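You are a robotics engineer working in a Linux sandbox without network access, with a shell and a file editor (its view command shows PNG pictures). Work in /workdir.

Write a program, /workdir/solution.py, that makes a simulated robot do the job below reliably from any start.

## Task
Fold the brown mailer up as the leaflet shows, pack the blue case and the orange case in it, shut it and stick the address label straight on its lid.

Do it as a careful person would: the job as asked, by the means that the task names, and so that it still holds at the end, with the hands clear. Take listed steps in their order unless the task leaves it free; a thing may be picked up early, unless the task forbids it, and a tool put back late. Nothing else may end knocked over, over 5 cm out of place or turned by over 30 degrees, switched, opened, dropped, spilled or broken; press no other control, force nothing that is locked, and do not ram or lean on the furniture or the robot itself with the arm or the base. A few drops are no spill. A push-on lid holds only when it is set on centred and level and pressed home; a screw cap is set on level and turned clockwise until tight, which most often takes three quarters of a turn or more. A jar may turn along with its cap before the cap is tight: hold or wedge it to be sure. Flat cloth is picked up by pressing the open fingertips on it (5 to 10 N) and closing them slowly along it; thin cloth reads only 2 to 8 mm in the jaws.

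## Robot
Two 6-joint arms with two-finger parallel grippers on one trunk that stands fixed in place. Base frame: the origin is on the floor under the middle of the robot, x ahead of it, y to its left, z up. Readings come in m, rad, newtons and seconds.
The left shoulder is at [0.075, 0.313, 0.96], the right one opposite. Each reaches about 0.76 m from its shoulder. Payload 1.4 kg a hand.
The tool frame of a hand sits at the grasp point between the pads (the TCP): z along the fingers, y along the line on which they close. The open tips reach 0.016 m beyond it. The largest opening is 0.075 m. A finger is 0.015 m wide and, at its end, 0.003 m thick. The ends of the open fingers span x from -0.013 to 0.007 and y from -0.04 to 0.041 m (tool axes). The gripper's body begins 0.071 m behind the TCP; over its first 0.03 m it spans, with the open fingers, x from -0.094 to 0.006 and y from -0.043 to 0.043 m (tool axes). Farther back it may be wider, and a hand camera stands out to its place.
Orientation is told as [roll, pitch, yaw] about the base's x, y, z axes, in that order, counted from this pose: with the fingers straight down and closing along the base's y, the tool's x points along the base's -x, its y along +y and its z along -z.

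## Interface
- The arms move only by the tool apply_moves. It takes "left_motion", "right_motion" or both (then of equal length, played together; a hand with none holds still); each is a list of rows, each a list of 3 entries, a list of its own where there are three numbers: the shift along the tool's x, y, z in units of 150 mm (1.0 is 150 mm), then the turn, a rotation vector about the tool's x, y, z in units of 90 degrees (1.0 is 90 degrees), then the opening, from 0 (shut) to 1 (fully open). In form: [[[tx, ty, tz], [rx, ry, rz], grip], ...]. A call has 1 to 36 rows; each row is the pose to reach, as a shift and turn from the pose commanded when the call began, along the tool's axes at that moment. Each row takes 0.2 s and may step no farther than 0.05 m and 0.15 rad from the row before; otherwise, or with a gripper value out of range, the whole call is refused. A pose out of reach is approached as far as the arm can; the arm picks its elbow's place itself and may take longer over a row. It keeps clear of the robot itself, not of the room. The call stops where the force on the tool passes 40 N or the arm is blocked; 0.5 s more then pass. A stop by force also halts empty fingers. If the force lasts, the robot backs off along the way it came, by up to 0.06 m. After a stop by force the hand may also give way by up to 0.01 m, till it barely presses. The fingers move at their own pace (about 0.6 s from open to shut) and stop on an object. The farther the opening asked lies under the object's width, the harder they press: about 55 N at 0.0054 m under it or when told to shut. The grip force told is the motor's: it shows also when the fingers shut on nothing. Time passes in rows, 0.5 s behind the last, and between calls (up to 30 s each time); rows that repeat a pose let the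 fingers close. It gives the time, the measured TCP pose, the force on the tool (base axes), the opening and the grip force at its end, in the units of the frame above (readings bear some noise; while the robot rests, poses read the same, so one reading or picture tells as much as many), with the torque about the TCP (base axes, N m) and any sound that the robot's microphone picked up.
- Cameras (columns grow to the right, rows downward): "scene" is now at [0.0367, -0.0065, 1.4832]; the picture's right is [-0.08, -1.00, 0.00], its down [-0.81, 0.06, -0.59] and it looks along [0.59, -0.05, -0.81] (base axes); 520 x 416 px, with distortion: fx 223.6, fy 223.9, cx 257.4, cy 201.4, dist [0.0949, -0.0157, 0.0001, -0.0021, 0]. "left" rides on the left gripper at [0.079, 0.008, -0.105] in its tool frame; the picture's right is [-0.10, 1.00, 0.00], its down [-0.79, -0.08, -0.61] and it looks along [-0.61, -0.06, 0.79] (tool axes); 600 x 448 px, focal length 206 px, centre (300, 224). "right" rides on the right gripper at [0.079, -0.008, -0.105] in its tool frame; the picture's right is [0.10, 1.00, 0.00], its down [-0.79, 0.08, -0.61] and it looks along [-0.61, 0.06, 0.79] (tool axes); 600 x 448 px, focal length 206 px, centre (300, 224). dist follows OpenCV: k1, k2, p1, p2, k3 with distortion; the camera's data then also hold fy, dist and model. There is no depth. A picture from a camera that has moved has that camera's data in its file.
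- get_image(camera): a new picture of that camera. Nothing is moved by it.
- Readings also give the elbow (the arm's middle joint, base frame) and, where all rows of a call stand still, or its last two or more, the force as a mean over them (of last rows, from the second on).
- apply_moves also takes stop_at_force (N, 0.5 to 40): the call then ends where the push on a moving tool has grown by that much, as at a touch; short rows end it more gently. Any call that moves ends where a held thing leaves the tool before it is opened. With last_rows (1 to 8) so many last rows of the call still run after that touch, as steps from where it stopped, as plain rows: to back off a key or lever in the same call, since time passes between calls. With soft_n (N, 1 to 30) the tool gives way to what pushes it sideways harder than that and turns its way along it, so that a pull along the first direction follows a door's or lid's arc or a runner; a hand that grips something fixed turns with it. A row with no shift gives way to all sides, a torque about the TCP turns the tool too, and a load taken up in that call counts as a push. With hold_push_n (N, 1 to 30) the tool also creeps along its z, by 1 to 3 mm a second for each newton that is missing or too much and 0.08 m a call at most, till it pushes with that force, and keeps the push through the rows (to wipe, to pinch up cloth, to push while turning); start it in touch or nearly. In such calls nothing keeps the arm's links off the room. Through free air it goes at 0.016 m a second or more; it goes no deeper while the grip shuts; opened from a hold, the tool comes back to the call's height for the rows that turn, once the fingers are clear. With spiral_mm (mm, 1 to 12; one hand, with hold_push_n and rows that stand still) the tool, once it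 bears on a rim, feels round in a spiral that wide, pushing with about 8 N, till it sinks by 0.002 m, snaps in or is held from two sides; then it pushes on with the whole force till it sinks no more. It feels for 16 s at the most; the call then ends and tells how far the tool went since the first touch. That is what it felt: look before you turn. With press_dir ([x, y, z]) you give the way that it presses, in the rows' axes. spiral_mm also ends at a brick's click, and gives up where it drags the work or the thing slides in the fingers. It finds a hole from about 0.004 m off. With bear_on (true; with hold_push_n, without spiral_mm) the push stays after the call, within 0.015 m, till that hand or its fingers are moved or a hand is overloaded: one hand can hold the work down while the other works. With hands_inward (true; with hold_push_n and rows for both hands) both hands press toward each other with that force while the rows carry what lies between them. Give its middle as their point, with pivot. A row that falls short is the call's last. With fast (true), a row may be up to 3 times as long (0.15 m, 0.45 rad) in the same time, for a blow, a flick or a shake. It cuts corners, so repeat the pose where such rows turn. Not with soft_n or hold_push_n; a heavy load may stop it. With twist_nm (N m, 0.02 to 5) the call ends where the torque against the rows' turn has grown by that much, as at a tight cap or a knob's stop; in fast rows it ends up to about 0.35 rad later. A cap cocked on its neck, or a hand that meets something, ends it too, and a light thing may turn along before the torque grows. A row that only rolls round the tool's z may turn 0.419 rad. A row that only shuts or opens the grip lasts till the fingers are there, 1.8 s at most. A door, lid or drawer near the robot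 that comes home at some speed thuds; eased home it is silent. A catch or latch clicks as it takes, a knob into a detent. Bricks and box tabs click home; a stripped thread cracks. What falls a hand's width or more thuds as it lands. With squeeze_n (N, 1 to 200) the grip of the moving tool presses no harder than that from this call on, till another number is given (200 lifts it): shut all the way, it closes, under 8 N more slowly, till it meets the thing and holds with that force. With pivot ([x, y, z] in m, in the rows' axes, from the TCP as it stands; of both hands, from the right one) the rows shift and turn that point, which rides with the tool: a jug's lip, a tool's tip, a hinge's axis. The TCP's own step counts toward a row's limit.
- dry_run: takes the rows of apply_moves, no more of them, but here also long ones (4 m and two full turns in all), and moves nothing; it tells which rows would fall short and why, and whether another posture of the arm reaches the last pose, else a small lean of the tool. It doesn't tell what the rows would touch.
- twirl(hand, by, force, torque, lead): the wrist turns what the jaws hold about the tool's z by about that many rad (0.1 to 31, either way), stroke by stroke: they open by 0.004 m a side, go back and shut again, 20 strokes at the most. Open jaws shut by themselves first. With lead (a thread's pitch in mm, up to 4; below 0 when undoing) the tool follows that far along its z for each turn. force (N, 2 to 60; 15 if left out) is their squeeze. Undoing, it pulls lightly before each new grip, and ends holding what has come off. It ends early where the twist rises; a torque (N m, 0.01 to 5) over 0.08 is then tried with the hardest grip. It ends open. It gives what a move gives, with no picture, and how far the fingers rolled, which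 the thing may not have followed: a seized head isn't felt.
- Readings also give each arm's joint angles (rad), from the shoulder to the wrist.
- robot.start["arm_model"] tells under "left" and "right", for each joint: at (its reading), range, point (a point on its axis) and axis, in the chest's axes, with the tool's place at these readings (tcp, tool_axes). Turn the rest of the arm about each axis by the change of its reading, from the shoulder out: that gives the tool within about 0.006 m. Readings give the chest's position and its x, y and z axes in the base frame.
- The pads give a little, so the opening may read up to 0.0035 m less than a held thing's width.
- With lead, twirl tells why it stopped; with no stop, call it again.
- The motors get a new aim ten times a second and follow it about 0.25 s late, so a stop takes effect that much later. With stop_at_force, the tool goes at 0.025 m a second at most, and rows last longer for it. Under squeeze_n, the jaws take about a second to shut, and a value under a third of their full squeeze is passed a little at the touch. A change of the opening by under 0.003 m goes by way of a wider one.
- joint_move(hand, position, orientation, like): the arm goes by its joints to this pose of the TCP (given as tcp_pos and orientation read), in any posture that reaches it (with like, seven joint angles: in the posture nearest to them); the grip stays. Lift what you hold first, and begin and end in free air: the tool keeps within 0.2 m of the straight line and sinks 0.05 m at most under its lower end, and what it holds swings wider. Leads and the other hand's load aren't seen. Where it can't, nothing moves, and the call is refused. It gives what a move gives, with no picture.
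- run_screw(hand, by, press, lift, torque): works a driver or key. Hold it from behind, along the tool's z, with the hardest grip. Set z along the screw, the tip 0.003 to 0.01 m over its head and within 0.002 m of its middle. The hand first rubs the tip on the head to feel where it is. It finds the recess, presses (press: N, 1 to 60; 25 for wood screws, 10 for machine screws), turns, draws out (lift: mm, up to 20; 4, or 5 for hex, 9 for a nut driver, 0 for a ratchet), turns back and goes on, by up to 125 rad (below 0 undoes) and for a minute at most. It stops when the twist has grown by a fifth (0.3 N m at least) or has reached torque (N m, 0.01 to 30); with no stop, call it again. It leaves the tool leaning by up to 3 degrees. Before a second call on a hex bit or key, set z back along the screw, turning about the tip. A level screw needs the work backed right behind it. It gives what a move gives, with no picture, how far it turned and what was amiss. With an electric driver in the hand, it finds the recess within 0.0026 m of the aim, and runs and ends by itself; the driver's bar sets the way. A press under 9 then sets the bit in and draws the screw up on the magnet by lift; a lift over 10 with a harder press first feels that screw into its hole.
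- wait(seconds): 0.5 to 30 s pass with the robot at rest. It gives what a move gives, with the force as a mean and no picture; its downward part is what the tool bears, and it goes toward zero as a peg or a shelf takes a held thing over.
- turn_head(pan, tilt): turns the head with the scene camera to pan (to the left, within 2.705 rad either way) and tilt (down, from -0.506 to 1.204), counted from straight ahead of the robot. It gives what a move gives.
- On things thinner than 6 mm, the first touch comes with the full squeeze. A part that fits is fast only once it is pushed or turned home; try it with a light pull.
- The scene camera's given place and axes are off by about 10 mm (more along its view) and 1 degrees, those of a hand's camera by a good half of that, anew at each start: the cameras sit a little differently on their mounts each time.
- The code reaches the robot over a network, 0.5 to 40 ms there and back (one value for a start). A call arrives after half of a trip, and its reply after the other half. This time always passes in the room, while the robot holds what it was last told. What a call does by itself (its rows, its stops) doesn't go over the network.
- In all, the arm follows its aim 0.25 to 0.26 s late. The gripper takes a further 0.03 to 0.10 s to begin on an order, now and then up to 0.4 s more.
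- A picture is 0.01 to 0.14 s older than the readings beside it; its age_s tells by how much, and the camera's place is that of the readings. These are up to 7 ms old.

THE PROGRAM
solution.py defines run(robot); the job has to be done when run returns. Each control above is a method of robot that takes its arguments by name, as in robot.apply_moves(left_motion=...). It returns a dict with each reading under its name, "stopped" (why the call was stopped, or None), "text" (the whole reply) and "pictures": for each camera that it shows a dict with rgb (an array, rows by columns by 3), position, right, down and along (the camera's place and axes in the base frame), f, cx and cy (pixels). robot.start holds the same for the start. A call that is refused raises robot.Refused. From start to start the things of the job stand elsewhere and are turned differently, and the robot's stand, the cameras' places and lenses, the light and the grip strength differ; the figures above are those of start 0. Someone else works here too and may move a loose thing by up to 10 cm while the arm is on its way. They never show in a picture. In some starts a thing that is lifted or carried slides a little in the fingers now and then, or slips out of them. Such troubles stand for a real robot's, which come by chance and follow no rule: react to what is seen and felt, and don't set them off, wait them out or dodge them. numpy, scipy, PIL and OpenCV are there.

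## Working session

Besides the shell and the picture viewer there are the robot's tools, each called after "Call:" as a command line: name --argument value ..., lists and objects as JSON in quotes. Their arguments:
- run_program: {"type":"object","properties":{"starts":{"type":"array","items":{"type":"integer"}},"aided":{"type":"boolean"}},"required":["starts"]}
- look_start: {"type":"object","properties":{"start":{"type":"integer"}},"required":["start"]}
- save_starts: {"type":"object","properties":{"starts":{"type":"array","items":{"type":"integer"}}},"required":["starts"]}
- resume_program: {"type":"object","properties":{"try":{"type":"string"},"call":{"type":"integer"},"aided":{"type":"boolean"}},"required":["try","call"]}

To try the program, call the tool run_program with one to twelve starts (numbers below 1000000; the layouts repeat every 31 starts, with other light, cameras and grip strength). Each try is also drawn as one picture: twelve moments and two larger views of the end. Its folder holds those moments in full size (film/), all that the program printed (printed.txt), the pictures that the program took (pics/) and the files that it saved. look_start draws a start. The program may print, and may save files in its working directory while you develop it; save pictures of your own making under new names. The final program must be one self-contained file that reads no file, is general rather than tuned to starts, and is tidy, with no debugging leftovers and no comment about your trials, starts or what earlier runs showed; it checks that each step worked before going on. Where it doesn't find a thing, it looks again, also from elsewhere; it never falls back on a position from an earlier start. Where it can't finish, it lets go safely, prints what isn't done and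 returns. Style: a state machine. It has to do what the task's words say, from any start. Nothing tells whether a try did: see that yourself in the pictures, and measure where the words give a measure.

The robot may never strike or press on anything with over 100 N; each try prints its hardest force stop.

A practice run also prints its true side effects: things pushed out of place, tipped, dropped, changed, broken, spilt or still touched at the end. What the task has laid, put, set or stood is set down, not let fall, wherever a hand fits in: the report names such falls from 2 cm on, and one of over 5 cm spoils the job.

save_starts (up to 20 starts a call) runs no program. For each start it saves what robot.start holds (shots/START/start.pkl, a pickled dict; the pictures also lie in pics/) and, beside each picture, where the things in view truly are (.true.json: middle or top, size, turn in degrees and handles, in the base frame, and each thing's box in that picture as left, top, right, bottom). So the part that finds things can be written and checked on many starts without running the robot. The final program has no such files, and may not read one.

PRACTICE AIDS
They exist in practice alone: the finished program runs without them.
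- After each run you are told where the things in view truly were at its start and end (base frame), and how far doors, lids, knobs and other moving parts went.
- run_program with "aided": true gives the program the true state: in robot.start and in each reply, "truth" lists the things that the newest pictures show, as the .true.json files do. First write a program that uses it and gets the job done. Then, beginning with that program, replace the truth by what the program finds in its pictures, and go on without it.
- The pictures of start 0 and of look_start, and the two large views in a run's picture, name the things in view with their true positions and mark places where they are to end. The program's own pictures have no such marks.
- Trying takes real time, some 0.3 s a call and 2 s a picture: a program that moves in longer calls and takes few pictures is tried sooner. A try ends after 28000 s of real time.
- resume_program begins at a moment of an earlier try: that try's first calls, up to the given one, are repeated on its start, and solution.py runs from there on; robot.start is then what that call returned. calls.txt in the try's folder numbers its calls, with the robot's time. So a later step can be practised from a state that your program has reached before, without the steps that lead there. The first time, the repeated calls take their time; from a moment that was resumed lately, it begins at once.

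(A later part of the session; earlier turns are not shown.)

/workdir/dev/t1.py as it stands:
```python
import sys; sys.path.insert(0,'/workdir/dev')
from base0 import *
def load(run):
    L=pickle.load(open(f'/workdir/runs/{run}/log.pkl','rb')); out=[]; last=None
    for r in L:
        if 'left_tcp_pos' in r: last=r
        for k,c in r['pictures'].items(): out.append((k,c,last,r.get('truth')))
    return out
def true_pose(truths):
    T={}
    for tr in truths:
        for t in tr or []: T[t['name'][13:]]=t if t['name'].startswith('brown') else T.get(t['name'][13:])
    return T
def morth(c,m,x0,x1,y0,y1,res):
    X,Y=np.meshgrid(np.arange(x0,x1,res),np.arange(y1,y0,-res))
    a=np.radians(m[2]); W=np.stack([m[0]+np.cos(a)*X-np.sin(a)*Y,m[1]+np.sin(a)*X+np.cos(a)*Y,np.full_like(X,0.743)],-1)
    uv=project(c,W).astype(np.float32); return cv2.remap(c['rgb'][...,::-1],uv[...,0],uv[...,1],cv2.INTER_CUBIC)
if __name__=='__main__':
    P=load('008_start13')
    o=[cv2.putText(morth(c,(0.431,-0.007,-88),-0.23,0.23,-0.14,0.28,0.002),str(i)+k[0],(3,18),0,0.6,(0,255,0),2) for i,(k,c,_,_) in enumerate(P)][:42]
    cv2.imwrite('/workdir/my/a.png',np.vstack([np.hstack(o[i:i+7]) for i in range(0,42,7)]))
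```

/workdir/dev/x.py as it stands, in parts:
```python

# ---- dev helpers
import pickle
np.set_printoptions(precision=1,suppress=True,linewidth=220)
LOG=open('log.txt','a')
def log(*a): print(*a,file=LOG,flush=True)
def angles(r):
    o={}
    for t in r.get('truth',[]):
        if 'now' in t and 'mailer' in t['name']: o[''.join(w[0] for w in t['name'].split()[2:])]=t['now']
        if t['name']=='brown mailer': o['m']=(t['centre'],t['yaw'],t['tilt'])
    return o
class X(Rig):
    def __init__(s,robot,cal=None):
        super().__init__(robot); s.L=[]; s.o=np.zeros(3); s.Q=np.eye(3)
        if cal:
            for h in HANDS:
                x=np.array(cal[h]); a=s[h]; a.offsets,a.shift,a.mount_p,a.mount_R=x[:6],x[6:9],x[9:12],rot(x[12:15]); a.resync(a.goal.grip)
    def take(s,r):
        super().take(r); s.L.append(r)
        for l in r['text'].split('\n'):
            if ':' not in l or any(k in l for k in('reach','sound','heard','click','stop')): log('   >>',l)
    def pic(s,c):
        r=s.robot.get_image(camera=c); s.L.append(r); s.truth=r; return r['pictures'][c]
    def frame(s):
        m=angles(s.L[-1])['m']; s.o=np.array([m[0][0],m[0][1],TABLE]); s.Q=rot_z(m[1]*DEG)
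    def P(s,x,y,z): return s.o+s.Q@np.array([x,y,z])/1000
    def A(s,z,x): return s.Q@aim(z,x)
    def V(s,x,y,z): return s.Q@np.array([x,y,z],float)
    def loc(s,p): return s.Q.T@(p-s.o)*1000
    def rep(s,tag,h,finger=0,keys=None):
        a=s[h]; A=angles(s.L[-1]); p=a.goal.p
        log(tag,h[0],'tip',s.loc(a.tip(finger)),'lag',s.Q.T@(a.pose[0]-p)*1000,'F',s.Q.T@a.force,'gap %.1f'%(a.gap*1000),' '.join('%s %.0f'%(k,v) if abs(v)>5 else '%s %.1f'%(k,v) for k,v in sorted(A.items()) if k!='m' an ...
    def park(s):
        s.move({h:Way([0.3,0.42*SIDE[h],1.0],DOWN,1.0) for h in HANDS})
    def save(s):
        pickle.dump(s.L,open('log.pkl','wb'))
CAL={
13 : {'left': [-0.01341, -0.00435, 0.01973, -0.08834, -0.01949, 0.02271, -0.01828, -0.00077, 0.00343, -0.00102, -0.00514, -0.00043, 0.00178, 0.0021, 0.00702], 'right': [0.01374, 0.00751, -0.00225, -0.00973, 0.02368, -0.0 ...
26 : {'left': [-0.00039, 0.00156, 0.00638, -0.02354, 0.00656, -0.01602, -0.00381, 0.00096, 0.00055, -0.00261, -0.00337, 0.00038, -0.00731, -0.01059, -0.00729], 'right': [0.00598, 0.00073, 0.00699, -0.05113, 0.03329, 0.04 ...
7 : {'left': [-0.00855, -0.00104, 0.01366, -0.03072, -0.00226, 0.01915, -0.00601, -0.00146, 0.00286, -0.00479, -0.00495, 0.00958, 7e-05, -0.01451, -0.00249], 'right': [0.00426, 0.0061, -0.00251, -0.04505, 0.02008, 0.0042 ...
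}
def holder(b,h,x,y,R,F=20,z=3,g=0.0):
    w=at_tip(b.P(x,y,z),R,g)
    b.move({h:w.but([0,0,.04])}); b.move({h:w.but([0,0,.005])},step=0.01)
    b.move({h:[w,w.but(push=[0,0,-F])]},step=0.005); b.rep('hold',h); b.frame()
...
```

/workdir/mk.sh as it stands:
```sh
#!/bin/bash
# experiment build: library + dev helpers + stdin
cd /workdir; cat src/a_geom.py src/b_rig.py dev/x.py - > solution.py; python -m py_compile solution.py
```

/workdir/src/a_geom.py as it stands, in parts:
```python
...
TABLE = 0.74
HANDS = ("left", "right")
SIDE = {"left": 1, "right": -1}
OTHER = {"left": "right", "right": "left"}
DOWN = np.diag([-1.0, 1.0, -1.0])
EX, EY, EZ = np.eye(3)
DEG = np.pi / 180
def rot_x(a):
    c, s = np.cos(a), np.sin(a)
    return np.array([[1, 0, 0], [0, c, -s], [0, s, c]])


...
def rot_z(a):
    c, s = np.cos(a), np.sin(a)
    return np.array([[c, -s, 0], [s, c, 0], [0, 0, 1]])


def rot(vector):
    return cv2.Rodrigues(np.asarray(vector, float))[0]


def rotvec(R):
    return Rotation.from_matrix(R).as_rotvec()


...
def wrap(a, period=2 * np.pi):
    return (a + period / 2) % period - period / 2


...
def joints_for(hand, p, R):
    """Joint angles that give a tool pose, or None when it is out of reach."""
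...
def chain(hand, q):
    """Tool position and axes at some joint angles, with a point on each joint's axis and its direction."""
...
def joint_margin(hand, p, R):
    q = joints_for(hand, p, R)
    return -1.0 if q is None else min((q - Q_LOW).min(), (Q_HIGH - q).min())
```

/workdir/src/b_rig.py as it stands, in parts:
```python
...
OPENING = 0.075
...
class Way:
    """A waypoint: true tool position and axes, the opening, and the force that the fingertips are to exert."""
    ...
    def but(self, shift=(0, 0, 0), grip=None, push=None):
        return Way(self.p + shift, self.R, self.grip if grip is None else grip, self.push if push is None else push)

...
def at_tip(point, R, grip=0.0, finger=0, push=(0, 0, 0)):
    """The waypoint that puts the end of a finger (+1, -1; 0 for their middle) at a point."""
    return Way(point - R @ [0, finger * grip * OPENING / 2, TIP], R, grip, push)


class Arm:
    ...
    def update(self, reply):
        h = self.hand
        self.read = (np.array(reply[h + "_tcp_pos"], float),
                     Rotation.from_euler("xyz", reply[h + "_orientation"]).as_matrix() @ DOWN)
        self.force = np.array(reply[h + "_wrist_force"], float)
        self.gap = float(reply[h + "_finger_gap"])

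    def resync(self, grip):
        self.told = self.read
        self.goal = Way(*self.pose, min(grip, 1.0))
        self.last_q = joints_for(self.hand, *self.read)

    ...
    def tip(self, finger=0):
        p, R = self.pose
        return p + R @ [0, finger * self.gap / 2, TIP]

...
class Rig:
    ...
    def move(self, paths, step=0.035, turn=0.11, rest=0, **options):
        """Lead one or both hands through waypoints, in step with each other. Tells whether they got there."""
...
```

View /workdir/my/scenes0.png

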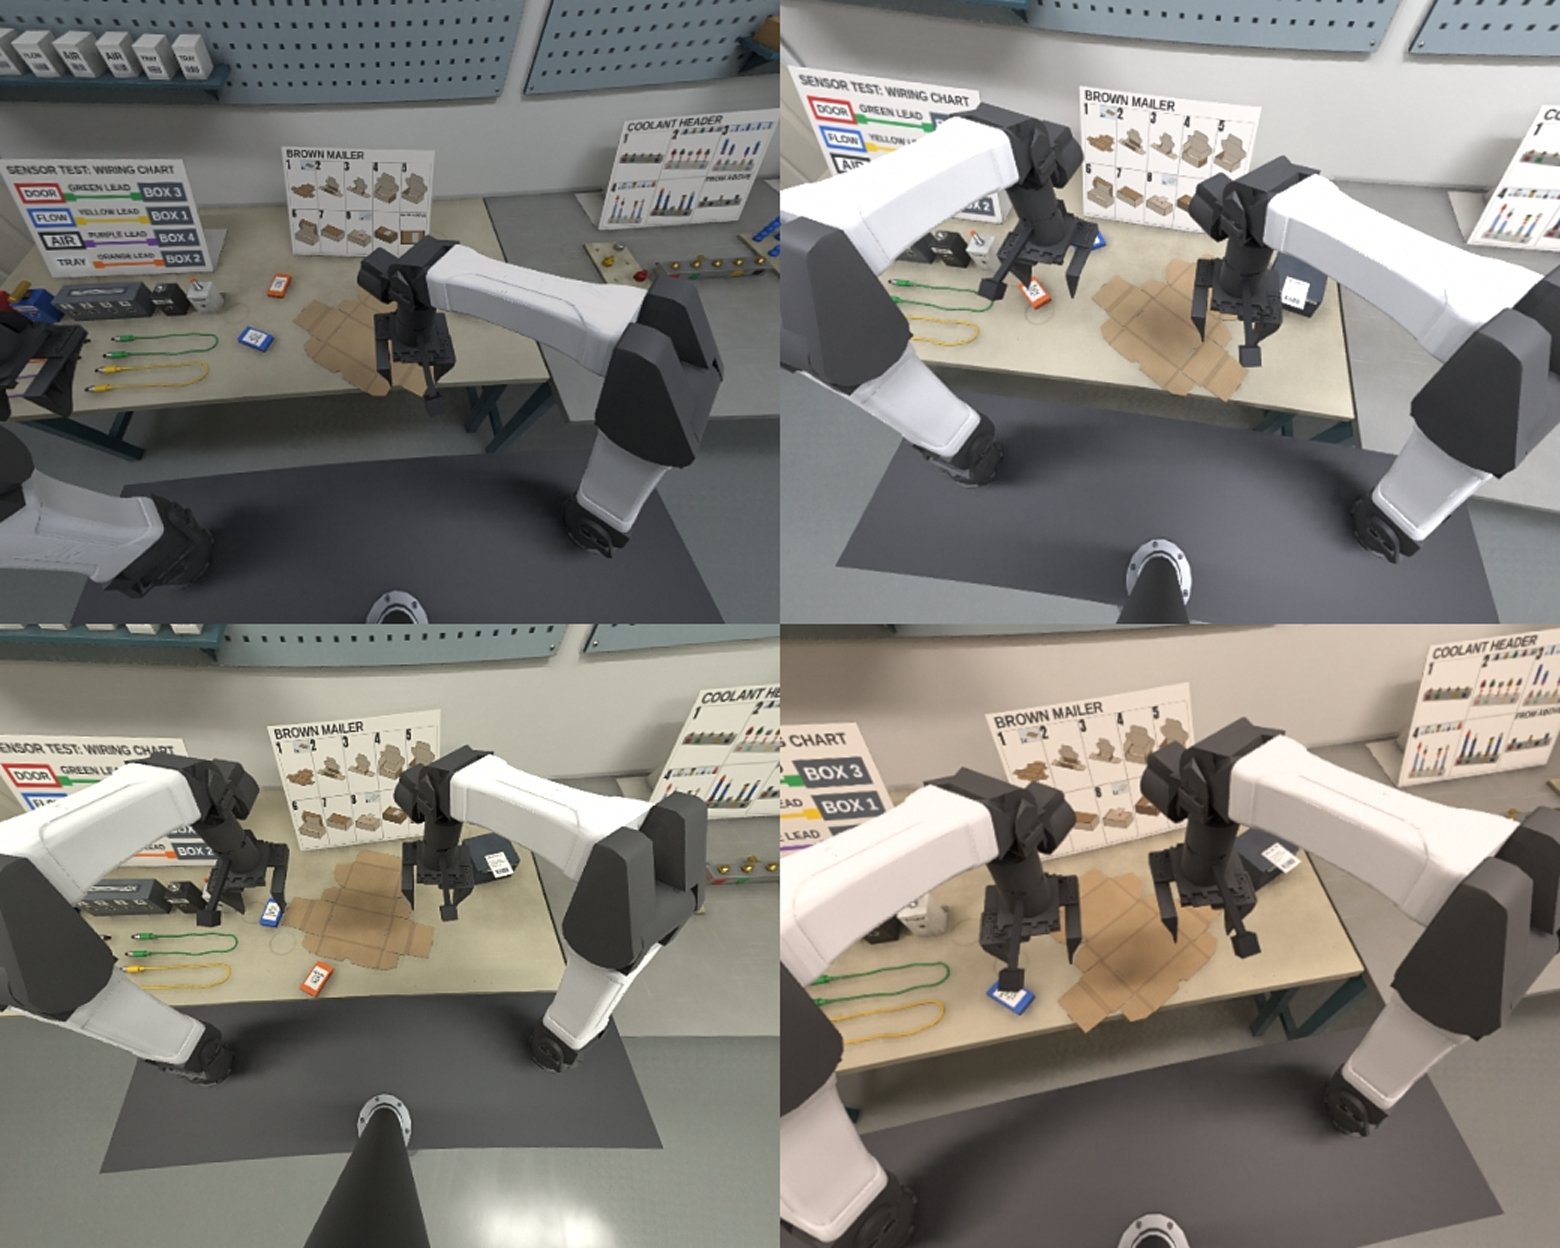

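```bash
cd /workdir && cat > dev/lay.py <<'E'
import json,glob,numpy as np,collections
names=collections.Counter(); L={}
for s in range(31):
    d={}
    for f in glob.glob(f'shots/{s}/pics/*.true.json'):
        for t in json.load(open(f))['things']: d[t['name']]=t
    L[s]=d; names.update(d.keys())
if __name__=='__main__':
    print([(k,v) for k,v in names.items() if 'mailer ' not in k])
    for s,d in L.items():
        print(s,' | '.join('%s %.2f %.2f %4.0f'%(k.split()[0][:2]+k.split()[-1][:2],*d[k]['centre'][:2],d[k].get('yaw',0)) if k in d else '-'*20 for k in('brown mailer','address label','blue case','orange case','yellow plug','yellow lead')))
E
python dev/lay.py; cat dev/t2.py | head -120; cat dev/t6.py; cat dev/cal.py
```

```text
[('brown mailer', 31), ('blue case', 31), ('orange case', 31), ('address label', 31), ('yellow lead', 3), ('yellow plug', 2), ('label feeder', 3), ('fittings board', 1), ('green lead', 1)]
0 brma 0.47 0.05 -126 | adla 0.54 -0.26 -116 | blca 0.49 0.32  154 | orca 0.67 0.28 -102 | yepl 0.39 0.64    5 | yele 0.41 0.51    0
1 brma 0.38 0.05 -121 | adla 0.48 -0.22 -105 | blca 0.61 0.29 -146 | orca 0.44 0.38  -43 | -------------------- | --------------------
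2 brma 0.38 0.06 -106 | adla 0.51 -0.32  -77 | blca 0.43 0.28   76 | orca 0.24 0.16 -120 | -------------------- | --------------------
3 brma 0.42 -0.07  -56 | adla 0.55 -0.39  -61 | blca 0.37 0.20  -42 | orca 0.57 0.16  106 | -------------------- | --------------------
4 brma 0.35 0.10 -111 | adla 0.41 -0.26  -56 | blca 0.31 0.35  -69 | orca 0.54 0.28  -74 | -------------------- | --------------------
5 brma 0.49 -0.02  100 | adla 0.50 -0.32  -70 | blca 0.44 0.27 -165 | orca 0.35 0.27    4 | -------------------- | --------------------
6 brma 0.39 0.13 -153 | adla 0.48 -0.25  -62 | blca 0.53 0.32   -1 | orca 0.42 0.33  -82 | -------------------- | --------------------
7 brma 0.36 0.06 -103 | adla 0.46 -0.25  -99 | blca 0.52 0.39  136 | orca 0.36 0.34 -129 | -------------------- | --------------------
8 brma 0.37 0.11 -141 | adla 0.35 -0.26  -53 | blca 0.39 0.34  -32 | orca 0.56 0.27  -86 | -------------------- | --------------------
9 brma 0.46 0.10  145 | adla 0.43 -0.24  -66 | blca 0.37 0.36  110 | orca 0.61 0.36  -58 | -------------------- | --------------------
10 brma 0.41 0.02  121 | adla 0.36 -0.25  -71 | blca 0.26 0.35    8 | orca 0.49 0.35   94 | -------------------- | --------------------
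11 brma 0.41 0.06   37 | adla 0.45 -0.24  -93 | blca 0.46 0.37 -168 | orca 0.65 0.27   16 | -------------------- | --------------------
12 brma 0.38 0.00 -118 | adla 0.48 -0.28  -79 | blca 0.31 0.28  117 | orca 0.43 0.33   79 | -------------------- | --------------------
13 brma 0.43 -0.01  -88 | adla 0.51 -0.34  -79 | blca 0.58 0.27   11 | orca 0.59 0.17   90 | -------------------- | --------------------
14 brma 0.49 0.06  151 | adla 0.49 -0.35  -90 | blca 0.64 0.26 -171 | orca 0.49 0.30   31 | -------------------- | --------------------
15 brma 0.45 0.03  -75 | adla 0.56 -0.22 -101 | blca 0.42 0.30   51 | orca 0.53 0.36  132 | -------------------- | yele 0.41 0.56    0
16 brma 0.50 -0.01   27 | adla 0.68 -0.23  -57 | blca 0.43 0.29   93 | orca 0.69 0.32  -52 | -------------------- | --------------------
17 brma 0.53 -0.13   13 | adla 0.41 -0.36  -78 | blca 0.36 0.14  -65 | orca 0.41 0.30 -175 | -------------------- | --------------------
18 brma 0.47 0.08 -121 | adla 0.62 -0.19  -80 | blca 0.45 0.36   55 | orca 0.56 0.39  101 | -------------------- | --------------------
19 brma 0.34 0.00 -102 | adla 0.56 -0.37  -75 | blca 0.60 0.04 -116 | orca 0.45 0.26 -117 | -------------------- | --------------------
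20 brma 0.43 0.04 -112 | adla 0.48 -0.23 -100 | blca 0.37 0.34   12 | orca 0.30 0.25  -85 | -------------------- | --------------------
21 brma 0.30 0.06  -84 | adla 0.52 -0.28  -85 | blca 0.37 0.29  -24 | orca 0.52 0.37  -72 | -------------------- | --------------------
22 brma 0.44 -0.04  -15 | adla 0.49 -0.36  -90 | blca 0.38 0.30 -168 | orca 0.63 0.23 -180 | -------------------- | --------------------
23 brma 0.43 -0.00 -152 | adla 0.34 -0.31  -87 | blca 0.27 0.22  119 | orca 0.38 0.30  -47 | -------------------- | --------------------
24 brma 0.35 0.09  -76 | adla 0.50 -0.16 -118 | blca 0.53 0.29 -140 | orca 0.50 0.43   89 | -------------------- | --------------------
25 brma 0.37 0.09 -112 | adla 0.35 -0.17 -100 | blca 0.39 0.40 -147 | orca 0.49 0.33  147 | -------------------- | --------------------
26 brma 0.34 0.02  -70 | adla 0.51 -0.29  -75 | blca 0.59 0.28  173 | orca 0.46 0.29  161 | yepl 0.34 0.64    1 | yele 0.31 0.51    0
27 brma 0.51 0.06   54 | adla 0.55 -0.18  -93 | blca 0.61 0.39  -84 | orca 0.42 0.34  -35 | -------------------- | --------------------
28 brma 0.41 0.01   -9 | adla 0.36 -0.26  -66 | blca 0.45 0.34   56 | orca 0.28 0.29 -108 | -------------------- | --------------------
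29 brma 0.49 0.12   65 | adla 0.50 -0.23  -59 | blca 0.61 0.38   27 | orca 0.41 0.38  143 | -------------------- | --------------------
30 brma 0.50 -0.01  149 | adla 0.56 -0.34  -59 | blca 0.40 0.28  -58 | orca 0.61 0.14   39 | -------------------- | --------------------
from t1 import *
from scipy.ndimage import map_coordinates, gaussian_filter1d
half=[(0,-93.5),(8,-97),(12,-104),(80,-104),(80,-102.5),(100,-101),(124.3,-87),(124.3,-57),(124.3,-51.2),(138.5,-51.2),(138.5,-47),(198.3,-44),(198.3,-9),(201,-9),(201,9),(198.3,9),(198.3,44),(138.5,47),(138.5,51.2),(124.3,51.2),(124.3,57),(124.3,87),(100,101),(80,102.5),(72,107),(80,108),(90,113.5),(105,128.5),(117,147),(117,176.5),(72,193),(67.3,200),(67.3,225),(64.5,237),(57,245),(45,248),(0,248)]
def samples(half,step=3):
    poly=np.array(half+[(-x,y) for x,y in half[-2:0:-1]],float); P=[];N=[]
    for a,b in zip(poly,np.roll(poly,-1,0)):
        L=np.linalg.norm(b-a); n=int((L-2)/step)
        for k in range(n):
            P.append(a+(b-a)*(1+(L-2)*(k+.5)/n)/L); N.append([(b-a)[1]/L,-(b-a)[0]/L])
    return np.array(P)/1000,np.array(N)
def moved(c,x,centre):
    Q=ex(x[3:]); d=dict(c); d['position']=Q@(c['position']-centre)+centre+x[:3]
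    for k in('right','down','along'): d[k]=Q@c[k]
    return d
def fit(c,m,half,ranges=(24,18,12,8,5,3,3,2)):
    P,N=samples(half); M=Rz(np.radians(m[2])); o=np.array([m[0],m[1],0.74])
    P=np.c_[P,np.zeros(len(P))]@M.T+o; N=np.c_[N,np.zeros(len(N))]@M.T; T=np.cross([0,0,1],N)
    im=np.log(c['rgb'].astype(np.float32)+8); ch=np.clip(im[...,0]-im[...,2],-1,1.0); lum=im[...,1]
    c=dict(c); c['position']=np.array(c['position']); tot=np.zeros(6)
    for rg in ranges:
        facing=np.sum(N*(c['position']-P),1)>0
        Q=P+np.outer(np.where(facing,0.0008,0.003),[0,0,1])
        z=(Q-c['position'])@c['along']; u=project(c,Q); t=project(c,Q+T*1e-3)-u; n=np.c_[t[:,1],-t[:,0]]; n/=np.linalg.norm(n,axis=1)[:,None]
        n*=np.sign(np.sum(n*(project(c,Q+N*1e-3)-u),1))[:,None]
        s=np.arange(-rg-4,rg+4.01,0.5); U=u[:,None]+n[:,None]*s[None,:,None]
        h,w=ch.shape; ins=(z>0.03)&(u[:,0]>3)&(u[:,0]<w-4)&(u[:,1]>3)&(u[:,1]<h-4)
        pr=cv2.remap(ch,U[...,0].astype(np.float32),U[...,1].astype(np.float32),cv2.INTER_LINEAR,borderMode=cv2.BORDER_REPLICATE)
        pl=cv2.remap(lum,U[...,0].astype(np.float32),U[...,1].astype(np.float32),cv2.INTER_LINEAR,borderMode=cv2.BORDER_REPLICATE)
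        g=-gaussian_filter1d(pr,2.4,order=1)*2; 
        good=(np.roll(pl,6,1)>4.3)&(np.roll(pl,-7,1)>4.3)&(np.roll(pr,6,1)<0.9)
        g=(g*good)[:,8:-8]; ss=s[8:-8]; k=np.clip(np.argmax(g*np.exp(-.5*(ss/rg/1.5)**2),1),1,len(ss)-2); i=np.arange(len(k))
        a,b,cc=g[i,k-1],g[i,k],g[i,k+1]; d=ss[k]+0.5*np.clip((a-cc)/(2*(a-2*b+cc)-1e-9),-1,1)
        use=ins&(b>0.03)
        J=np.stack([np.sum((project(moved(c,np.eye(6)[j]*1e-5,o),Q)-u)*n,1)/1e-5 for j in range(6)],1)[use]; d=d[use]; x=np.zeros(6)
        pri=np.diag(1/np.array([.01]*3+[.05]*3)**2)*(10 if rg>6 else 0.3)
        for it in range(8):
            r=d-J@x; sc=max(rg/3*0.8**it,0.6); wt=1/(1+(r/sc)**2)**2/sc**2
            x=np.linalg.solve(J.T@(J*wt[:,None])+pri,J.T@(wt*d))
        c=moved(c,x,o)
    return c,np.mean(abs(r)<1),np.sum(abs(r)<1),np.median(abs(r))
def morth2(c,m,res=0.0005):
    X,Y=np.meshgrid(np.arange(-0.21,0.21,res)+res/2,np.arange(0.26,-0.12,-res))
    a=np.radians(m[2]); W=np.stack([m[0]+np.cos(a)*X-np.sin(a)*Y,m[1]+np.sin(a)*X+np.cos(a)*Y,np.full_like(X,0.743)],-1)
    uv=project(c,W).astype(np.float32); im=cv2.remap(c['rgb'][...,::-1],uv[...,0],uv[...,1],cv2.INTER_CUBIC).astype(np.float32)
    D=np.linalg.norm(W-c['position'],axis=-1); hgt=c['position'][2]-0.743
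    dark=cv2.dilate(cv2.erode((im[...,1]<75).astype(np.uint8),np.ones((5,5))),np.ones((25,25)))
    return im,(1-dark)*(hgt/D**2)**6*(((W-c['position'])@c['along'])>0.03)
RUNS={'008_start13':(0.431,-0.007,-88),'008_start26':(0.340,0.022,-70),'008_start7':(0.357,0.062,-103)}
if __name__=='__main__':
    S=0;Wt=0
    for run,m in RUNS.items():
        out=[]
        for i,(k,c,r,_) in enumerate(load(run)):
            c2,fr,n,md=fit(c,m,half); out.append((k,c,c2,r,fr,n,md))
            if k!='scene' and fr>0.7 and n>120:
                im,w=morth2(c2,m); S=S+im*w[...,None]; Wt=Wt+w
        print(run,[(k[0],round(fr,2),int(n)) for k,_,_,_,fr,n,md in out if fr<0.75])
        pickle.dump(out,open(f'/workdir/my/fit_{run}.pkl','wb'))
    im=S/(Wt[...,None]+1e-9); im=((im+im[:,::-1])/2).clip(0,255).astype(np.uint8); cv2.imwrite('/workdir/my/mosaic.png',im)
    im=cv2.resize(im[:,400:],None,fx=2,fy=2,interpolation=cv2.INTER_CUBIC)
    px=lambda x,y:(int(round((x+10)*4)),int(round((260-y)*4+0.5)))
    for v in range(0,210,10): cv2.line(im,px(v,260),px(v,257),(0,0,0)); cv2.line(im,px(v,-120),px(v,-117),(0,0,0))
    for x,y in half: cv2.circle(im,px(x,y),2,(255,0,0),-1)
    cv2.imwrite('/workdir/my/a.png',im)
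from t3 import *
def find_tips(rgb):
    g=rgb.astype(np.float32).mean(2)
    top=150; roi=g[top:250,190:410]
    dark=np.percentile(roi,5); bright=np.percentile(roi[:60],60)
    mask=(roi<dark+0.42*(bright-dark)).astype(np.uint8)
    mask=cv2.morphologyEx(mask,cv2.MORPH_OPEN,np.ones((3,3),np.uint8))
    n,lab=cv2.connectedComponents(mask); tips=[]
    for lo,hi in ((15,80),(145,205)):
        ids=lab[-1,lo:hi]; ids=ids[ids>0]
        if not len(ids): return None
        ys,xs=np.nonzero(lab==np.bincount(ids).argmax()); y0=ys.min(); x0=int(round(xs[ys<=y0+1].mean()))+190; y0+=top
        if y0<top+8: return None
        patch=g[y0-6:y0+7,x0-11:x0+12]
        bg=np.r_[patch[1:4,5:-5].ravel(),patch[3:8,3:6].ravel(),patch[3:8,-6:-3].ravel()]
        fg=np.percentile(g[y0+6:y0+12,x0-5:x0+6],25)
        if bg.std()>0.1*(np.median(bg)-fg): return None
        a=np.clip((np.median(bg)-patch)/(np.median(bg)-fg),-0.2,1)[:,4:-4]; w=a.sum(1)
        k=np.argmax(w>2.0); v=k-1+(2.0-w[k-1])/(w[k]-w[k-1])
        a2=np.clip(a-0.15,0,1); cx=(a2*np.arange(-7,8)).sum(1)/(a2.sum(1)+1e-9)
        tips.append([x0+np.interp(v+2,np.arange(13),cx),y0-6+v])
    return np.array(tips)
if __name__=='__main__':
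    for run in RUNS:
        for h in SIDE:
            T=[find_tips(c['rgb']) for k,c,r,_ in load(run) if k==h and r[h+'_finger_gap']>0.07]
            print(run,h,[t.ravel().round(1).tolist() for t in T if t is not None])
    for h in SIDE:
        A=[];B=[]
        for s in range(31):
            d=pickle.load(open(f'/workdir/shots/{s}/start.pkl','rb')); c=d['pictures'][h]; R=R_of(d[h+'_orientation']); p=np.array(d[h+'_tcp_pos'])
            B.append(np.r_[R.T@(c['position']-p),Rot.from_matrix(R.T@cam_R(c)).as_rotvec()])
            t=find_tips(c['rgb'])
            if t is None: continue
            c2=dict(c,position=R.T@(c['position']-p),right=R.T@c['right'],down=R.T@c['down'],along=R.T@c['along'])
            A.append(on_plane(c2,t,0.016)[:,:2].ravel())
        print(h,len(A),np.mean(A,0),np.std(A,0),np.mean(B,0),np.std(B,0))
# offline calibration of a start from the 008 data
import sys; sys.path.insert(0,'/workdir/dev'); sys.path.insert(0,'/workdir/src')
from t6 import *
import a_geom as G
TIP=np.array([[0.005,-0.039,0.016],[0.005,0.039,0.016]])
def calib(run,h,tips=True):
    P=[(c,r) for k,c,r,_ in load(run) if k==h and r[h+'_finger_gap']>0.07]
    T=np.median([t for t in (find_tips(c['rgb']) for c,r in P) if t is not None],0)
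    c,r=P[0]; R=R_of(r[h+'_orientation']); p=np.array(r[h+'_tcp_pos'])
    pc=R.T@(c['position']-p); Rc=R.T@cam_R(c)
    D=data(run,h)
    def tipuv(x):
        Q=ex(x[12:15]); X=((TIP-x[9:12])@Q-pc)@Rc
        return X[:,:2]/X[:,2:]*c['f']+[c['cx'],c['cy']]
    def res(x):
        o=[]
        for q,p,R,pt,Rt,r in D:
            pp,RR=G.chain(h,q+x[:6])[:2]; pp=pp+x[6:9]+RR@x[9:12]; RR=RR@ex(x[12:15])
            o+=[(pp-pt)*1000,np.degrees(rv(RR@Rt.T))*4]
        return np.r_[np.concatenate(o),x[:6]/[.015,.03,.03,.07,.03,.03],x[6:9]/0.02,x[9:12]/0.01,x[12:15]/0.015,(tipuv(x)-T).ravel()/(0.3 if tips else 1e3)]
    s=least_squares(res,np.zeros(15),loss='soft_l1',f_scale=1.5); x=s.x; r=s.fun[:6*len(D)].reshape(-1,6)
    print(run,h,np.degrees(x[:6]).round(1),(x[6:12]*1000).round(1),np.degrees(x[12:]).round(1),'rms',r[:,:3].std(0).round(1),(r[:,3:].std(0)/4).round(2),(tipuv(x)-T).ravel().round(1))
    return x
if __name__=='__main__':
    for run in RUNS:
        for h in SIDE: calib(run,h,False)
        o={h:calib(run,h) for h in SIDE}
        pickle.dump(o,open(f'/workdir/my/cal_{run.split("start")[1]}.pkl','wb'))
```

```bash
cd /workdir && cat > src/c_model.py <<'E'


# ---------------------------------------------------------------- shapes of the mailer and the arms

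CARD = 0.003
FLOOR_X, FLOOR_Y, EAR_X, WALL = 83.3, 49.4, 80.0, 55.2
LID_X, LID_Y, FLAP_Y = 72.0, 104.7, 200.2


def both_ways(half):
    return half + [(-x, y) for x, y in half[::-1] if x]


def panel_table():
    """Each panel: its parent, a point and the axis of its crease, and its outline in the flat blank (mm)."""
    panels = {
        "floor": (None, (0, 0), EX, both_ways([(FLOOR_X, -FLOOR_Y), (FLOOR_X, FLOOR_Y)])),
        "front": ("floor", (0, -FLOOR_Y), -EX, both_ways([(0, -93.5), (8, -97), (12, -104), (80, -104), (80, -FLOOR_Y)])),
        "back": ("floor", (0, FLOOR_Y), EX, both_ways([(80, FLOOR_Y), (80, LID_Y)])),
        "lid": ("back", (0, LID_Y), EX, both_ways([(LID_X, LID_Y), (LID_X, FLAP_Y)])),
        "flap": ("lid", (0, FLAP_Y), EX, both_ways([(67.3, FLAP_Y), (67.3, 225), (64.5, 237), (57, 245), (45, 248)]))}
    ear = [(80, 52.7), (120, 52.7), (124.3, 57), (124.3, 87), (100, 101), (80, 102.5)]
    at_sides = {
        "front ear": ("front", EAR_X, [(x, -y) for x, y in ear[::-1]]),
        "back ear": ("back", EAR_X, ear),
        "outer": ("floor", FLOOR_X, [(FLOOR_X, -51.2), (138.5, -51.2), (138.5, 51.2), (FLOOR_X, 51.2)]),
        "top": ("outer", 138.5, [(138.5, -47), (145, -47), (145, 47), (138.5, 47)]),
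        "inner": ("top", 145, [(145, -46.7), (198.3, -44), (198.3, -9), (201, -9), (201, 9), (198.3, 9), (198.3, 44), (145, 46.7)]),
        "wing": ("lid", LID_X, [(72, 107), (80, 108), (90, 113.5), (105, 128.5), (117, 147), (117, 176.5), (72, 193)])}
    for hand in HANDS:
        s = -SIDE[hand]
        for name, (parent, crease, outline) in at_sides.items():
            parent = parent if parent in panels else hand + " " + parent
            panels[hand + " " + name] = (parent, (s * crease, 0), -s * EY, [(s * x, y) for x, y in outline[::s]])
    return {name: (parent, np.array([*point, 500 * CARD]) / 1000, axis, np.array([[x, y, 500 * CARD] for x, y in outline]) / 1000)
            for name, (parent, point, axis, outline) in panels.items()}


PANELS = panel_table()


class Mailer:
    """Where the mailer is and how far each crease is folded. Its x runs to its right side, its y to the lid."""

    def __init__(self, x, y, yaw, folds=None):
        self.x, self.y, self.yaw = x, y, yaw
        self.folds = dict.fromkeys(PANELS, 0.0) | (folds or {})

    @property
    def middle(self):
        return np.array([self.x, self.y, TABLE])

    def at(self, x, y, z):
        """A point given in the mailer's own millimetres."""
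        return self.middle + self.way(x, y, z) / 1000

    def way(self, x, y, z):
        return rot_z(self.yaw) @ np.array([x, y, z], float)

    def aim(self, fingers, camera_side):
        return rot_z(self.yaw) @ aim(fingers, camera_side)

    def own(self, point):
        return (point - self.middle) @ rot_z(self.yaw) * 1000

    def folded(self, folds):
        return Mailer(self.x, self.y, self.yaw, self.folds | folds)

    def frames(self):
        """For each panel the turn and shift that take it from the flat blank to its place in the room."""
        frames = {None: (rot_z(self.yaw), self.middle)}
        for name, (parent, point, axis, _) in PANELS.items():
            R, t = frames[parent]
            turn = rot(axis * self.folds[name])
            frames[name] = R @ turn, t + R @ (point - turn @ point)
        del frames[None]
        return frames

    def outlines(self):
        return {name: PANELS[name][3] @ R.T + t for name, (R, t) in self.frames().items()}


def polygon_distance(points, outline):
    """Distance of plane points from a polygon, below zero inside it."""
    a, d = outline[None, :, :2], (np.roll(outline, -1, 0) - outline)[None, :, :2]
    w = points[:, None, :2] - a
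    t = np.clip(np.sum(w * d, 2) / np.sum(d * d, 2), 0, 1)
    distance = np.linalg.norm(w - t[..., None] * d, axis=2).min(1)
    crossing = ((w[..., 1] < 0) != (w[..., 1] < d[..., 1])) & (w[..., 0] < w[..., 1] * d[..., 0] / (d[..., 1] + 1e-12))
    return np.where(crossing.sum(1) % 2, -distance, distance)


def finger_balls():
    """Balls (x, y, z, radius) that fill one finger, with its pad in the plane y = 0."""
    balls = []
    for z, flare in ((14.5, -7), (11, -11), (6, -16), (0, -21), (-8, -28), (-18, -37), (-30, -49), (-44, -66), (-60, -90)):
        r = min(1.5 + 0.13 * (14.5 - z), 11)
        balls += [(x, r, z, r) for x in np.linspace(flare + r, 6 - r, 2 + int((6 - flare) / (2 * r + 2)))]
    return np.array(balls + [(x, 11, -78, 13) for x in np.linspace(-81, -7, 4)]) / 1000


FINGER_BALLS = finger_balls()
HAND_BALLS = np.array([(x, y, -86, 16) for x in (-78, -55, -32, -10) for y in (-28, -9, 9, 28)]
                      + [(-44, 0, z, 31) for z in (-112, -135, -160, -185)]
                      + [(x, 0, -105, 12) for x in (0, 20, 40, 60)] + [(82, 0, -115, 27)]) / 1000


def arm_balls(hand, way):
    """Balls that fill an arm at a waypoint, or None when it is out of reach."""
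    q = joints_for(hand, way.p, way.R)
    if q is None:
        return None
    finger = FINGER_BALLS + [0, way.grip * OPENING / 2, 0, 0]
    balls = np.vstack([finger, finger * [1, -1, 1, 1], HAND_BALLS])
    balls[:, :3] = balls[:, :3] @ way.R.T + way.p
    points, axes = chain(hand, q)[2:]
    outward = SIDE[hand] * axes[4]
    links = [(*(points[4] + outward * d), 0.033) for d in (0.04, 0.065)] + [(*(points[3] + points[4]) / 2 + outward * 0.035, 0.036)]
    links += [(*(points[3] + (points[2] - points[3]) * t), 0.042 + 0.015 * t) for t in np.linspace(0, 1, 8)]
    return np.vstack([balls, links])


def gap_between(a, b):
    return (np.linalg.norm(a[:, None, :3] - b[None, :, :3], axis=2) - a[:, 3:] - b[:, 3]).min()
E
cat > dev/view.py <<'E'
# offline views and clearances of planned poses
import sys,os; sys.path.insert(0,'/workdir')
exec(open('/workdir/src/a_geom.py').read()+open('/workdir/src/b_rig.py').read()+open('/workdir/src/c_model.py').read())
np.set_printoptions(precision=1,suppress=True,linewidth=220)
def clear(m,h,w,other=None,lim=8):
    B=arm_balls(h,w)
    if B is None: return 'UNREACH'
    o=['jm %.2f'%joint_margin(h,w.p,w.R)]; n=2*len(FINGER_BALLS)
    part=lambda i:('tip' if FINGER_BALLS[i%len(FINGER_BALLS),2]>0.013 else 'fing%d'%(FINGER_BALLS[i%len(FINGER_BALLS),2]*1000)) if i<n else 'body' if i<n+16 else 'wrist' if i<n+20 else 'cam' if i<n+25 else 'arm'
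    for name,(R,t) in m.frames().items():
        L=(B[:,:3]-t)@R; d=(np.hypot(np.maximum(polygon_distance(L,PANELS[name][3]),0),np.maximum(abs(L[:,2]-CARD/2)-CARD/2,0))-B[:,3])*1000
        if d.min()<lim: o.append('%s:%s %.0f'%(name,part(d.argmin()),d.min()))
    d=(B[:,2]-B[:,3]-TABLE)*1000; d[:n][np.tile(FINGER_BALLS[:,2]>-0.001,2)]=99
    if d.min()<lim: o.append('table:%s %.0f'%(part(d.argmin()),d.min()))
    if other is not None:
        C=arm_balls(OTHER[h],other); o.append('other %.0f'%(gap_between(B,C)*1000) if C is not None else 'other UNREACH')
    return ', '.join(o)
def draw(m,ways,views=((0,90),(90,0),(0,0)),size=330,span=0.5):
    ims=[]
    for az,el in views:   # az: viewer's direction about the mailer, 0 = from its front
        Q=rot_z(m.yaw+az*DEG)@rot_x(-el*DEG); im=np.full((size,size,3),255,np.uint8); c=m.middle+[0,0,0.12 if el<60 else 0]; items=[]
        pr=lambda P:np.c_[((P-c)@Q)[:,0]/span*size+size/2,size/2-((P-c)@Q)[:,2]/span*size,((P-c)@Q)[:,1]]
        for name,P in m.outlines().items(): u=pr(P); items.append((u[:,2].mean(),u,None))
        for h,w in ways.items():
            B=arm_balls(h,w)
            if B is None: continue
            for u,r in zip(pr(B[:,:3]),B[:,3]): items.append((u[2],u,(r,h)))
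        for _,u,k in sorted(items,key=lambda a:-a[0]):
            if k is None: cv2.fillPoly(im,[np.int32(u[:,:2]*8)],(130,180,220),cv2.LINE_AA,3); cv2.polylines(im,[np.int32(u[:,:2]*8)],True,(30,60,110),1,cv2.LINE_AA,3)
            else: cv2.circle(im,tuple(np.int32(u[:2]*8)),int(k[0]/span*size*8),(200,120,60) if k[1]=='left' else (60,150,60),1,cv2.LINE_AA,3)
        ims.append(im)
    return np.hstack(ims)
def D(**k): return {n.replace('_',' '):v*DEG for n,v in k.items()}
E
python - <<'E'
import sys; sys.path.insert(0,'/workdir/dev')
from view import *
m=Mailer(0.42,0.05,0,D(back=147,lid=-20))
hold=at_tip(m.at(0,-40,3),m.aim([0,np.sin(.52),-np.cos(.52)],[-1,0,0]))
w=at_tip(m.at(0,49.4-38,30),m.aim([0,-.3,-1],[-1,0,0]))
print(clear(m,'right',hold,w)); print(clear(m,'left',w))
m2=Mailer(0.42,0.05,-90*DEG,D(back=87,front=87,left_front_ear=85,left_back_ear=85,right_front_ear=85,right_back_ear=85,left_outer=90,left_top=90,left_inner=90,right_outer=90,right_top=45,right_inner=45))
cv2.imwrite('/workdir/my/a.png',np.vstack([draw(m,{'left':w,'right':hold},((0,90),(90,0),(50,30))),draw(m2,{},((0,90),(0,0),(50,30)))]))
import json,glob
for f in glob.glob('/workdir/shots/*/pics/*.true.json'):
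    T={t['name']:t for t in json.load(open(f))['things']}
    if 'label feeder' in T: print(T['label feeder'],T.get('address label'))
E
```

```text
jm 1.03, floor:tip -1, front:fing11 4, lid:body -5, flap:body -6, right wing:body 1, other 52
jm 0.83, back:tip 1, lid:tip 5
{'name': 'label feeder', 'centre': [0.461, -0.349, 0.777], 'size': [0.12, 0.118, 0.075], 'yaw': -78.0, 'tilt': 0, 'foot_top_z': [0.74, 0.815], 'box': [316, 173, 360, 208]} {'name': 'address label', 'centre': [0.414, -0.359, 0.815], 'size': [0.05, 0.07, 0.0], 'yaw': -78.0, 'tilt': 0, 'foot_top_z': [0.815, 0.816], 'box': [337, 188, 356, 206]}
{'name': 'label feeder', 'centre': [0.461, -0.349, 0.777], 'size': [0.12, 0.118, 0.075], 'yaw': -78.0, 'tilt': 0, 'foot_top_z': [0.74, 0.815], 'box': [115, 159, 233, 249]} {'name': 'address label', 'centre': [0.414, -0.359, 0.815], 'size': [0.05, 0.07, 0.0], 'yaw': -78.0, 'tilt': 0, 'foot_top_z': [0.815, 0.816], 'box': [121, 157, 187, 211]}
{'name': 'label feeder', 'centre': [0.461, -0.349, 0.777], 'size': [0.12, 0.118, 0.075], 'yaw': -78.0, 'tilt': 0, 'foot_top_z': [0.74, 0.815], 'box': [0, 236, 109, 323]} {'name': 'address label', 'centre': [0.414, -0.359, 0.815], 'size': [0.05, 0.07, 0.0], 'yaw': -78.0, 'tilt': 0, 'foot_top_z': [0.815, 0.816], 'box': [0, 280, 21, 298]}
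{'name': 'label feeder', 'centre': [0.394, -0.178, 0.777], 'size': [0.12, 0.118, 0.075], 'yaw': -100.0, 'tilt': 0, 'foot_top_z': [0.74, 0.815], 'box': [312, 192, 358, 237]} {'name': 'address label', 'centre': [0.347, -0.169, 0.815], 'size': [0.05, 0.07, 0.0], 'yaw': -100.0, 'tilt': 0, 'foot_top_z': [0.815, 0.816], 'box': [324, 212, 344, 234]}
{'name': 'label feeder', 'centre': [0.394, -0.178, 0.777], 'size': [0.12, 0.118, 0.075], 'yaw': -100.0, 'tilt': 0, 'foot_top_z': [0.74, 0.815], 'box': [113, 161, 222, 252]} {'name': 'address label', 'centre': [0.347, -0.169, 0.815], 'size': [0.05, 0.07, 0.0], 'yaw': -100.0, 'tilt': 0, 'foot_top_z': [0.815, 0.816], 'box': [139, 166, 183, 220]}
{'name': 'label feeder', 'centre': [0.394, -0.178, 0.777], 'size': [0.12, 0.118, 0.075], 'yaw': -100.0, 'tilt': 0, 'foot_top_z': [0.74, 0.815], 'box': [0, 168, 98, 243]} {'name': 'address label', 'centre': [0.347, -0.169, 0.815], 'size': [0.05, 0.07, 0.0], 'yaw': -100.0, 'tilt': 0, 'foot_top_z': [0.815, 0.816], 'box': [0, 191, 19, 211]}
{'name': 'label feeder', 'centre': [0.612, -0.232, 0.777], 'size': [0.12, 0.118, 0.075], 'yaw': -101.0, 'tilt': 0, 'foot_top_z': [0.74, 0.815], 'box': [312, 108, 355, 151]} {'name': 'address label', 'centre': [0.565, -0.222, 0.815], 'size': [0.05, 0.07, 0.0], 'yaw': -101.0, 'tilt': 0, 'foot_top_z': [0.815, 0.816], 'box': [325, 125, 343, 144]}
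{'name': 'label feeder', 'centre': [0.612, -0.232, 0.777], 'size': [0.12, 0.118, 0.075], 'yaw': -101.0, 'tilt': 0, 'foot_top_z': [0.74, 0.815], 'box': [395, 245, 448, 289]} {'name': 'address label', 'centre': [0.565, -0.222, 0.815], 'size': [0.05, 0.07, 0.0], 'yaw': -101.0, 'tilt': 0, 'foot_top_z': [0.815, 0.816], 'box': [418, 262, 447, 281]}
{'name': 'label feeder', 'centre': [0.612, -0.232, 0.777], 'size': [0.12, 0.118, 0.075], 'yaw': -101.0, 'tilt': 0, 'foot_top_z': [0.74, 0.815], 'box': [56, 253, 152, 310]} {'name': 'address label', 'centre': [0.565, -0.222, 0.815], 'size': [0.05, 0.07, 0.0], 'yaw': -101.0, 'tilt': 0, 'foot_top_z': [0.815, 0.816], 'box': [63, 272, 106, 293]}
```

View /workdir/my/a.png

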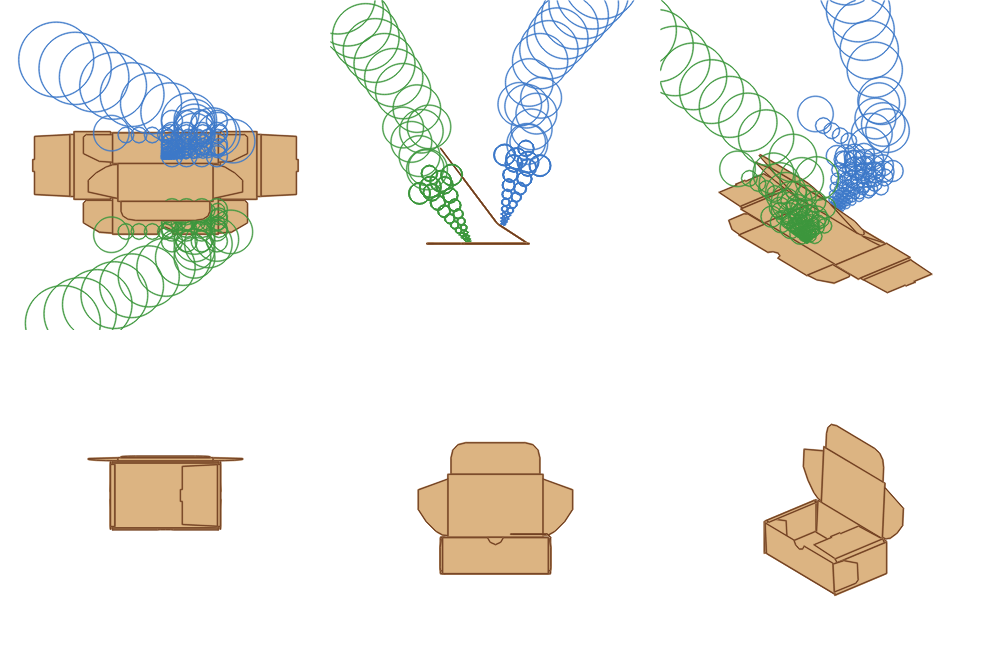

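```bash
cd /workdir && python - <<'E'
s=open('dev/x.py').read()
cal=s[s.index('CAL={'):s.index('def holder')]
new='''

# ---- dev helpers
import pickle
np.set_printoptions(precision=1,suppress=True,linewidth=220)
LOG=open('log.txt','a')
def log(*a): print(*a,file=LOG,flush=True)
def true_mailer(r):
    f={}; m=None
    for t in r.get('truth',[]):
        if 'now' in t and 'mailer' in t['name']:
            n=t['name'][13:].replace('wall top','top').replace(' wall','').replace('lid wing','wing').replace('tuck ','').replace('lid flap','flap'); f[n]=t['now']*DEG
        if t['name']=='brown mailer': m=t
    if m is None: return None
    M=Mailer(m['centre'][0],m['centre'][1],m['yaw']*DEG,f); M.z=m['centre'][2]-0.741; M.tilt=m['tilt']; M.seen=f; return M
short=lambda n:''.join(w[0] for w in n.split()) if ' ' in n else n
class X(Rig):
    def __init__(s,robot,cal=None):
        super().__init__(robot); s.L=[]; s.m=None
        if cal:
            for h in HANDS:
                x=np.array(cal[h]); a=s[h]; a.offsets,a.shift,a.mount_p,a.mount_R=x[:6],x[6:9],x[9:12],rot(x[12:15]); a.resync(a.goal.grip)
    def take(s,r):
        super().take(r); s.L.append(r)
        for l in r['text'].split('\\n'):
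            if (':' not in l or any(k in l for k in('reach','sound','heard','click','stop'))) and 'so far' not in l: log('   >>',l[:230])
    def pic(s,c):
        r=s.robot.get_image(camera=c); s.L.append(r); return r['pictures'][c]
    def see(s):
        s.m=true_mailer(s.L[-1]); return s.m
    def rep(s,tag,h=None,finger=0):
        M=true_mailer(s.L[-1]); m=s.m; o=[tag]
        if h: a=s[h]; o+=[h[0],'tip',m.own(a.tip(finger)),'lag',m.own(a.pose[0])-m.own(a.goal.p),'F',(a.force@rot_z(m.yaw)).round(),'g%.0f'%(a.gap*1000)]
        if M: o+=[' '.join('%s %.0f'%(short(k),v/DEG) if abs(v)>8*DEG else '%s %.1f'%(short(k),v/DEG) for k,v in sorted(M.seen.items()) if abs(v)>1.5*DEG or short(k) in s.watch),'| m %.0f %.0f %.0f'%(*m.own(M.middle)[:2],wrap(M.yaw-m.yaw)/DEG),'z%.0f t%d'%(M.z*1000,M.tilt) if M.tilt or M.z>0.0015 else '']
        log(*o)
    watch=()
    def park(s):
        s.travel({h:Way([0.3,0.42*SIDE[h],1.0],DOWN,1.0) for h in HANDS})
    def travel(s,goals,n=12):
        paths={}
        for h,w in goals.items():
            a=s[h].goal; q0,q1=joints_for(h,a.p,a.R),joints_for(h,w.p,w.R)
            if q1 is None or joint_margin(h,w.p,w.R)<0: log('UNREACHABLE',h,w.p*1000,q1)
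            n=int(max(np.linalg.norm(w.p-a.p)/0.03,abs(q1-q0).max()/0.09))+1
            paths[h]=[Way(*chain(h,q0+(q1-q0)*t)[:2],a.grip+(w.grip-a.grip)*t) for t in np.linspace(0,1,n+1)[1:]]
        return s.move(paths,step=0.045,turn=0.14)
    def keep(s,name):
        pickle.dump({h:s[h].__dict__|{'goal':s[h].goal.__dict__} for h in HANDS}|{'m':(s.m.x,s.m.y,s.m.yaw,s.m.folds)},open(name+'.pkl','wb'))
        log('kept',name,'t',s.reply['time'])
    def restore(s,path):
        d=pickle.load(open(path,'rb')); s.m=Mailer(*d['m']); s.L.append(s.robot.start)
        for h in HANDS:
            s[h].__dict__.update(d[h]); s[h].goal=Way(**d[h]['goal'])
'''
open('dev/x.py','w').write(new+cal+'''
def lean(beta,toward):
    """finger direction when the wrist leans by beta (deg) toward an azimuth (deg)"""
    return [-np.sin(beta*DEG)*np.cos(toward*DEG),-np.sin(beta*DEG)*np.sin(toward*DEG),-np.cos(beta*DEG)]
''')
E
sed -i 's#src/b_rig.py dev#src/b_rig.py src/c_model.py dev#' mk.sh
./mk.sh <<'E'
def run(robot):
    b=X(robot,CAL[13]); b.park(); robot.turn_head(pan=0,tilt=1.0); b.pic('scene'); m=b.see()
    log([t['name'] for t in b.L[-1]['truth']])
    h='right'; p0,R0=b[h].told
    def rows(ways): return [[(R0.T@(w.p-p0)/.15).tolist(),(rotvec(R0.T@w.R)/(np.pi/2)).tolist(),0.5] for w in ways]
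    first=True
    for name,R in (('down',DOWN),('pitch50',aim(lean(50,180),[0,-1,0])),('diag50',aim(lean(50,-135),[-1,0,0])),('side50',aim(lean(50,-90),[-1,0,0]))):
        for y in (-0.2,-0.1,0,0.1):
            xs=np.arange(0.42,0.1,-0.01); ways=[at_tip(np.array([x,y,0.76]),R) for x in xs]
            r=robot.dry_run(right_motion=rows(ways))
            log(name,y,'own margin ends at x=%.2f'%min([x for x,w in zip(xs,ways) if joint_margin(h,w.p,w.R)>0]+[9]),r['text'][:330].replace('\n',' / '))
    # one gripper turning the blank
    for pt,nm in (((0,0),'floor'),((172,0),'inner')):
        R=m.aim([0,0,-1],[0,-1,0] if nm=='floor' else [1,0,0]); w=at_tip(m.at(*pt,3),R,1.0)
        b.travel({h:w.but([0,0,.05])}); b.move({h:[w.but([0,0,.005]),w.but(push=[0,0,-8])]},step=0.01); b.rep('down',h)
        def turned(a,c=m.at(*pt,3)): return Way(c+rot_z(a)@(w.p-c),rot_z(a)@w.R,1.0,[0,0,-8])
        b.move({h:[turned(a*DEG) for a in (-3,-6,-9,-12)]}); b.rep('turned -12 '+nm,h)
        b.move({h:turned(-12*DEG).but([0,0,.06],push=[0,0,0])}); m=b.see()
    b.park()
    # two hands
    def pose(h,c,a,push=0,z=0.003):
        s=SIDE[h]; return at_tip(np.array([c[0]-s*0.09*np.sin(a),c[1]+s*0.09*np.cos(a),TABLE+z]),aim(lean(25,s*125),[-1,0,0]),0,push=[0,0,-push])
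    for turn,target in ((60,(0.42,0.03)),(-60,(0.42,0.03))):
        m=b.see(); c=np.array([m.x,m.y]); t=np.array(target); a=turn*DEG
        b.travel({h:pose(h,c,-a/2,z=0.05) for h in HANDS}); b.move({h:[pose(h,c,-a/2,z=0.008),pose(h,c,-a/2,6)] for h in HANDS},step=0.012)
        b.move({h:[pose(h,c+(t-c)*k,a*(k-.5),6) for k in np.linspace(0,1,13)] for h in HANDS}); 
        b.move({h:[pose(h,t,a/2),pose(h,t,a/2,z=0.05)] for h in HANDS}); M=true_mailer(b.L[-1]); log('two hands',turn,M.x,M.y,(M.yaw-m.yaw)/DEG); b.rep('')
    b.park(); b.pic('scene')
E
```

```text
(no output)
```

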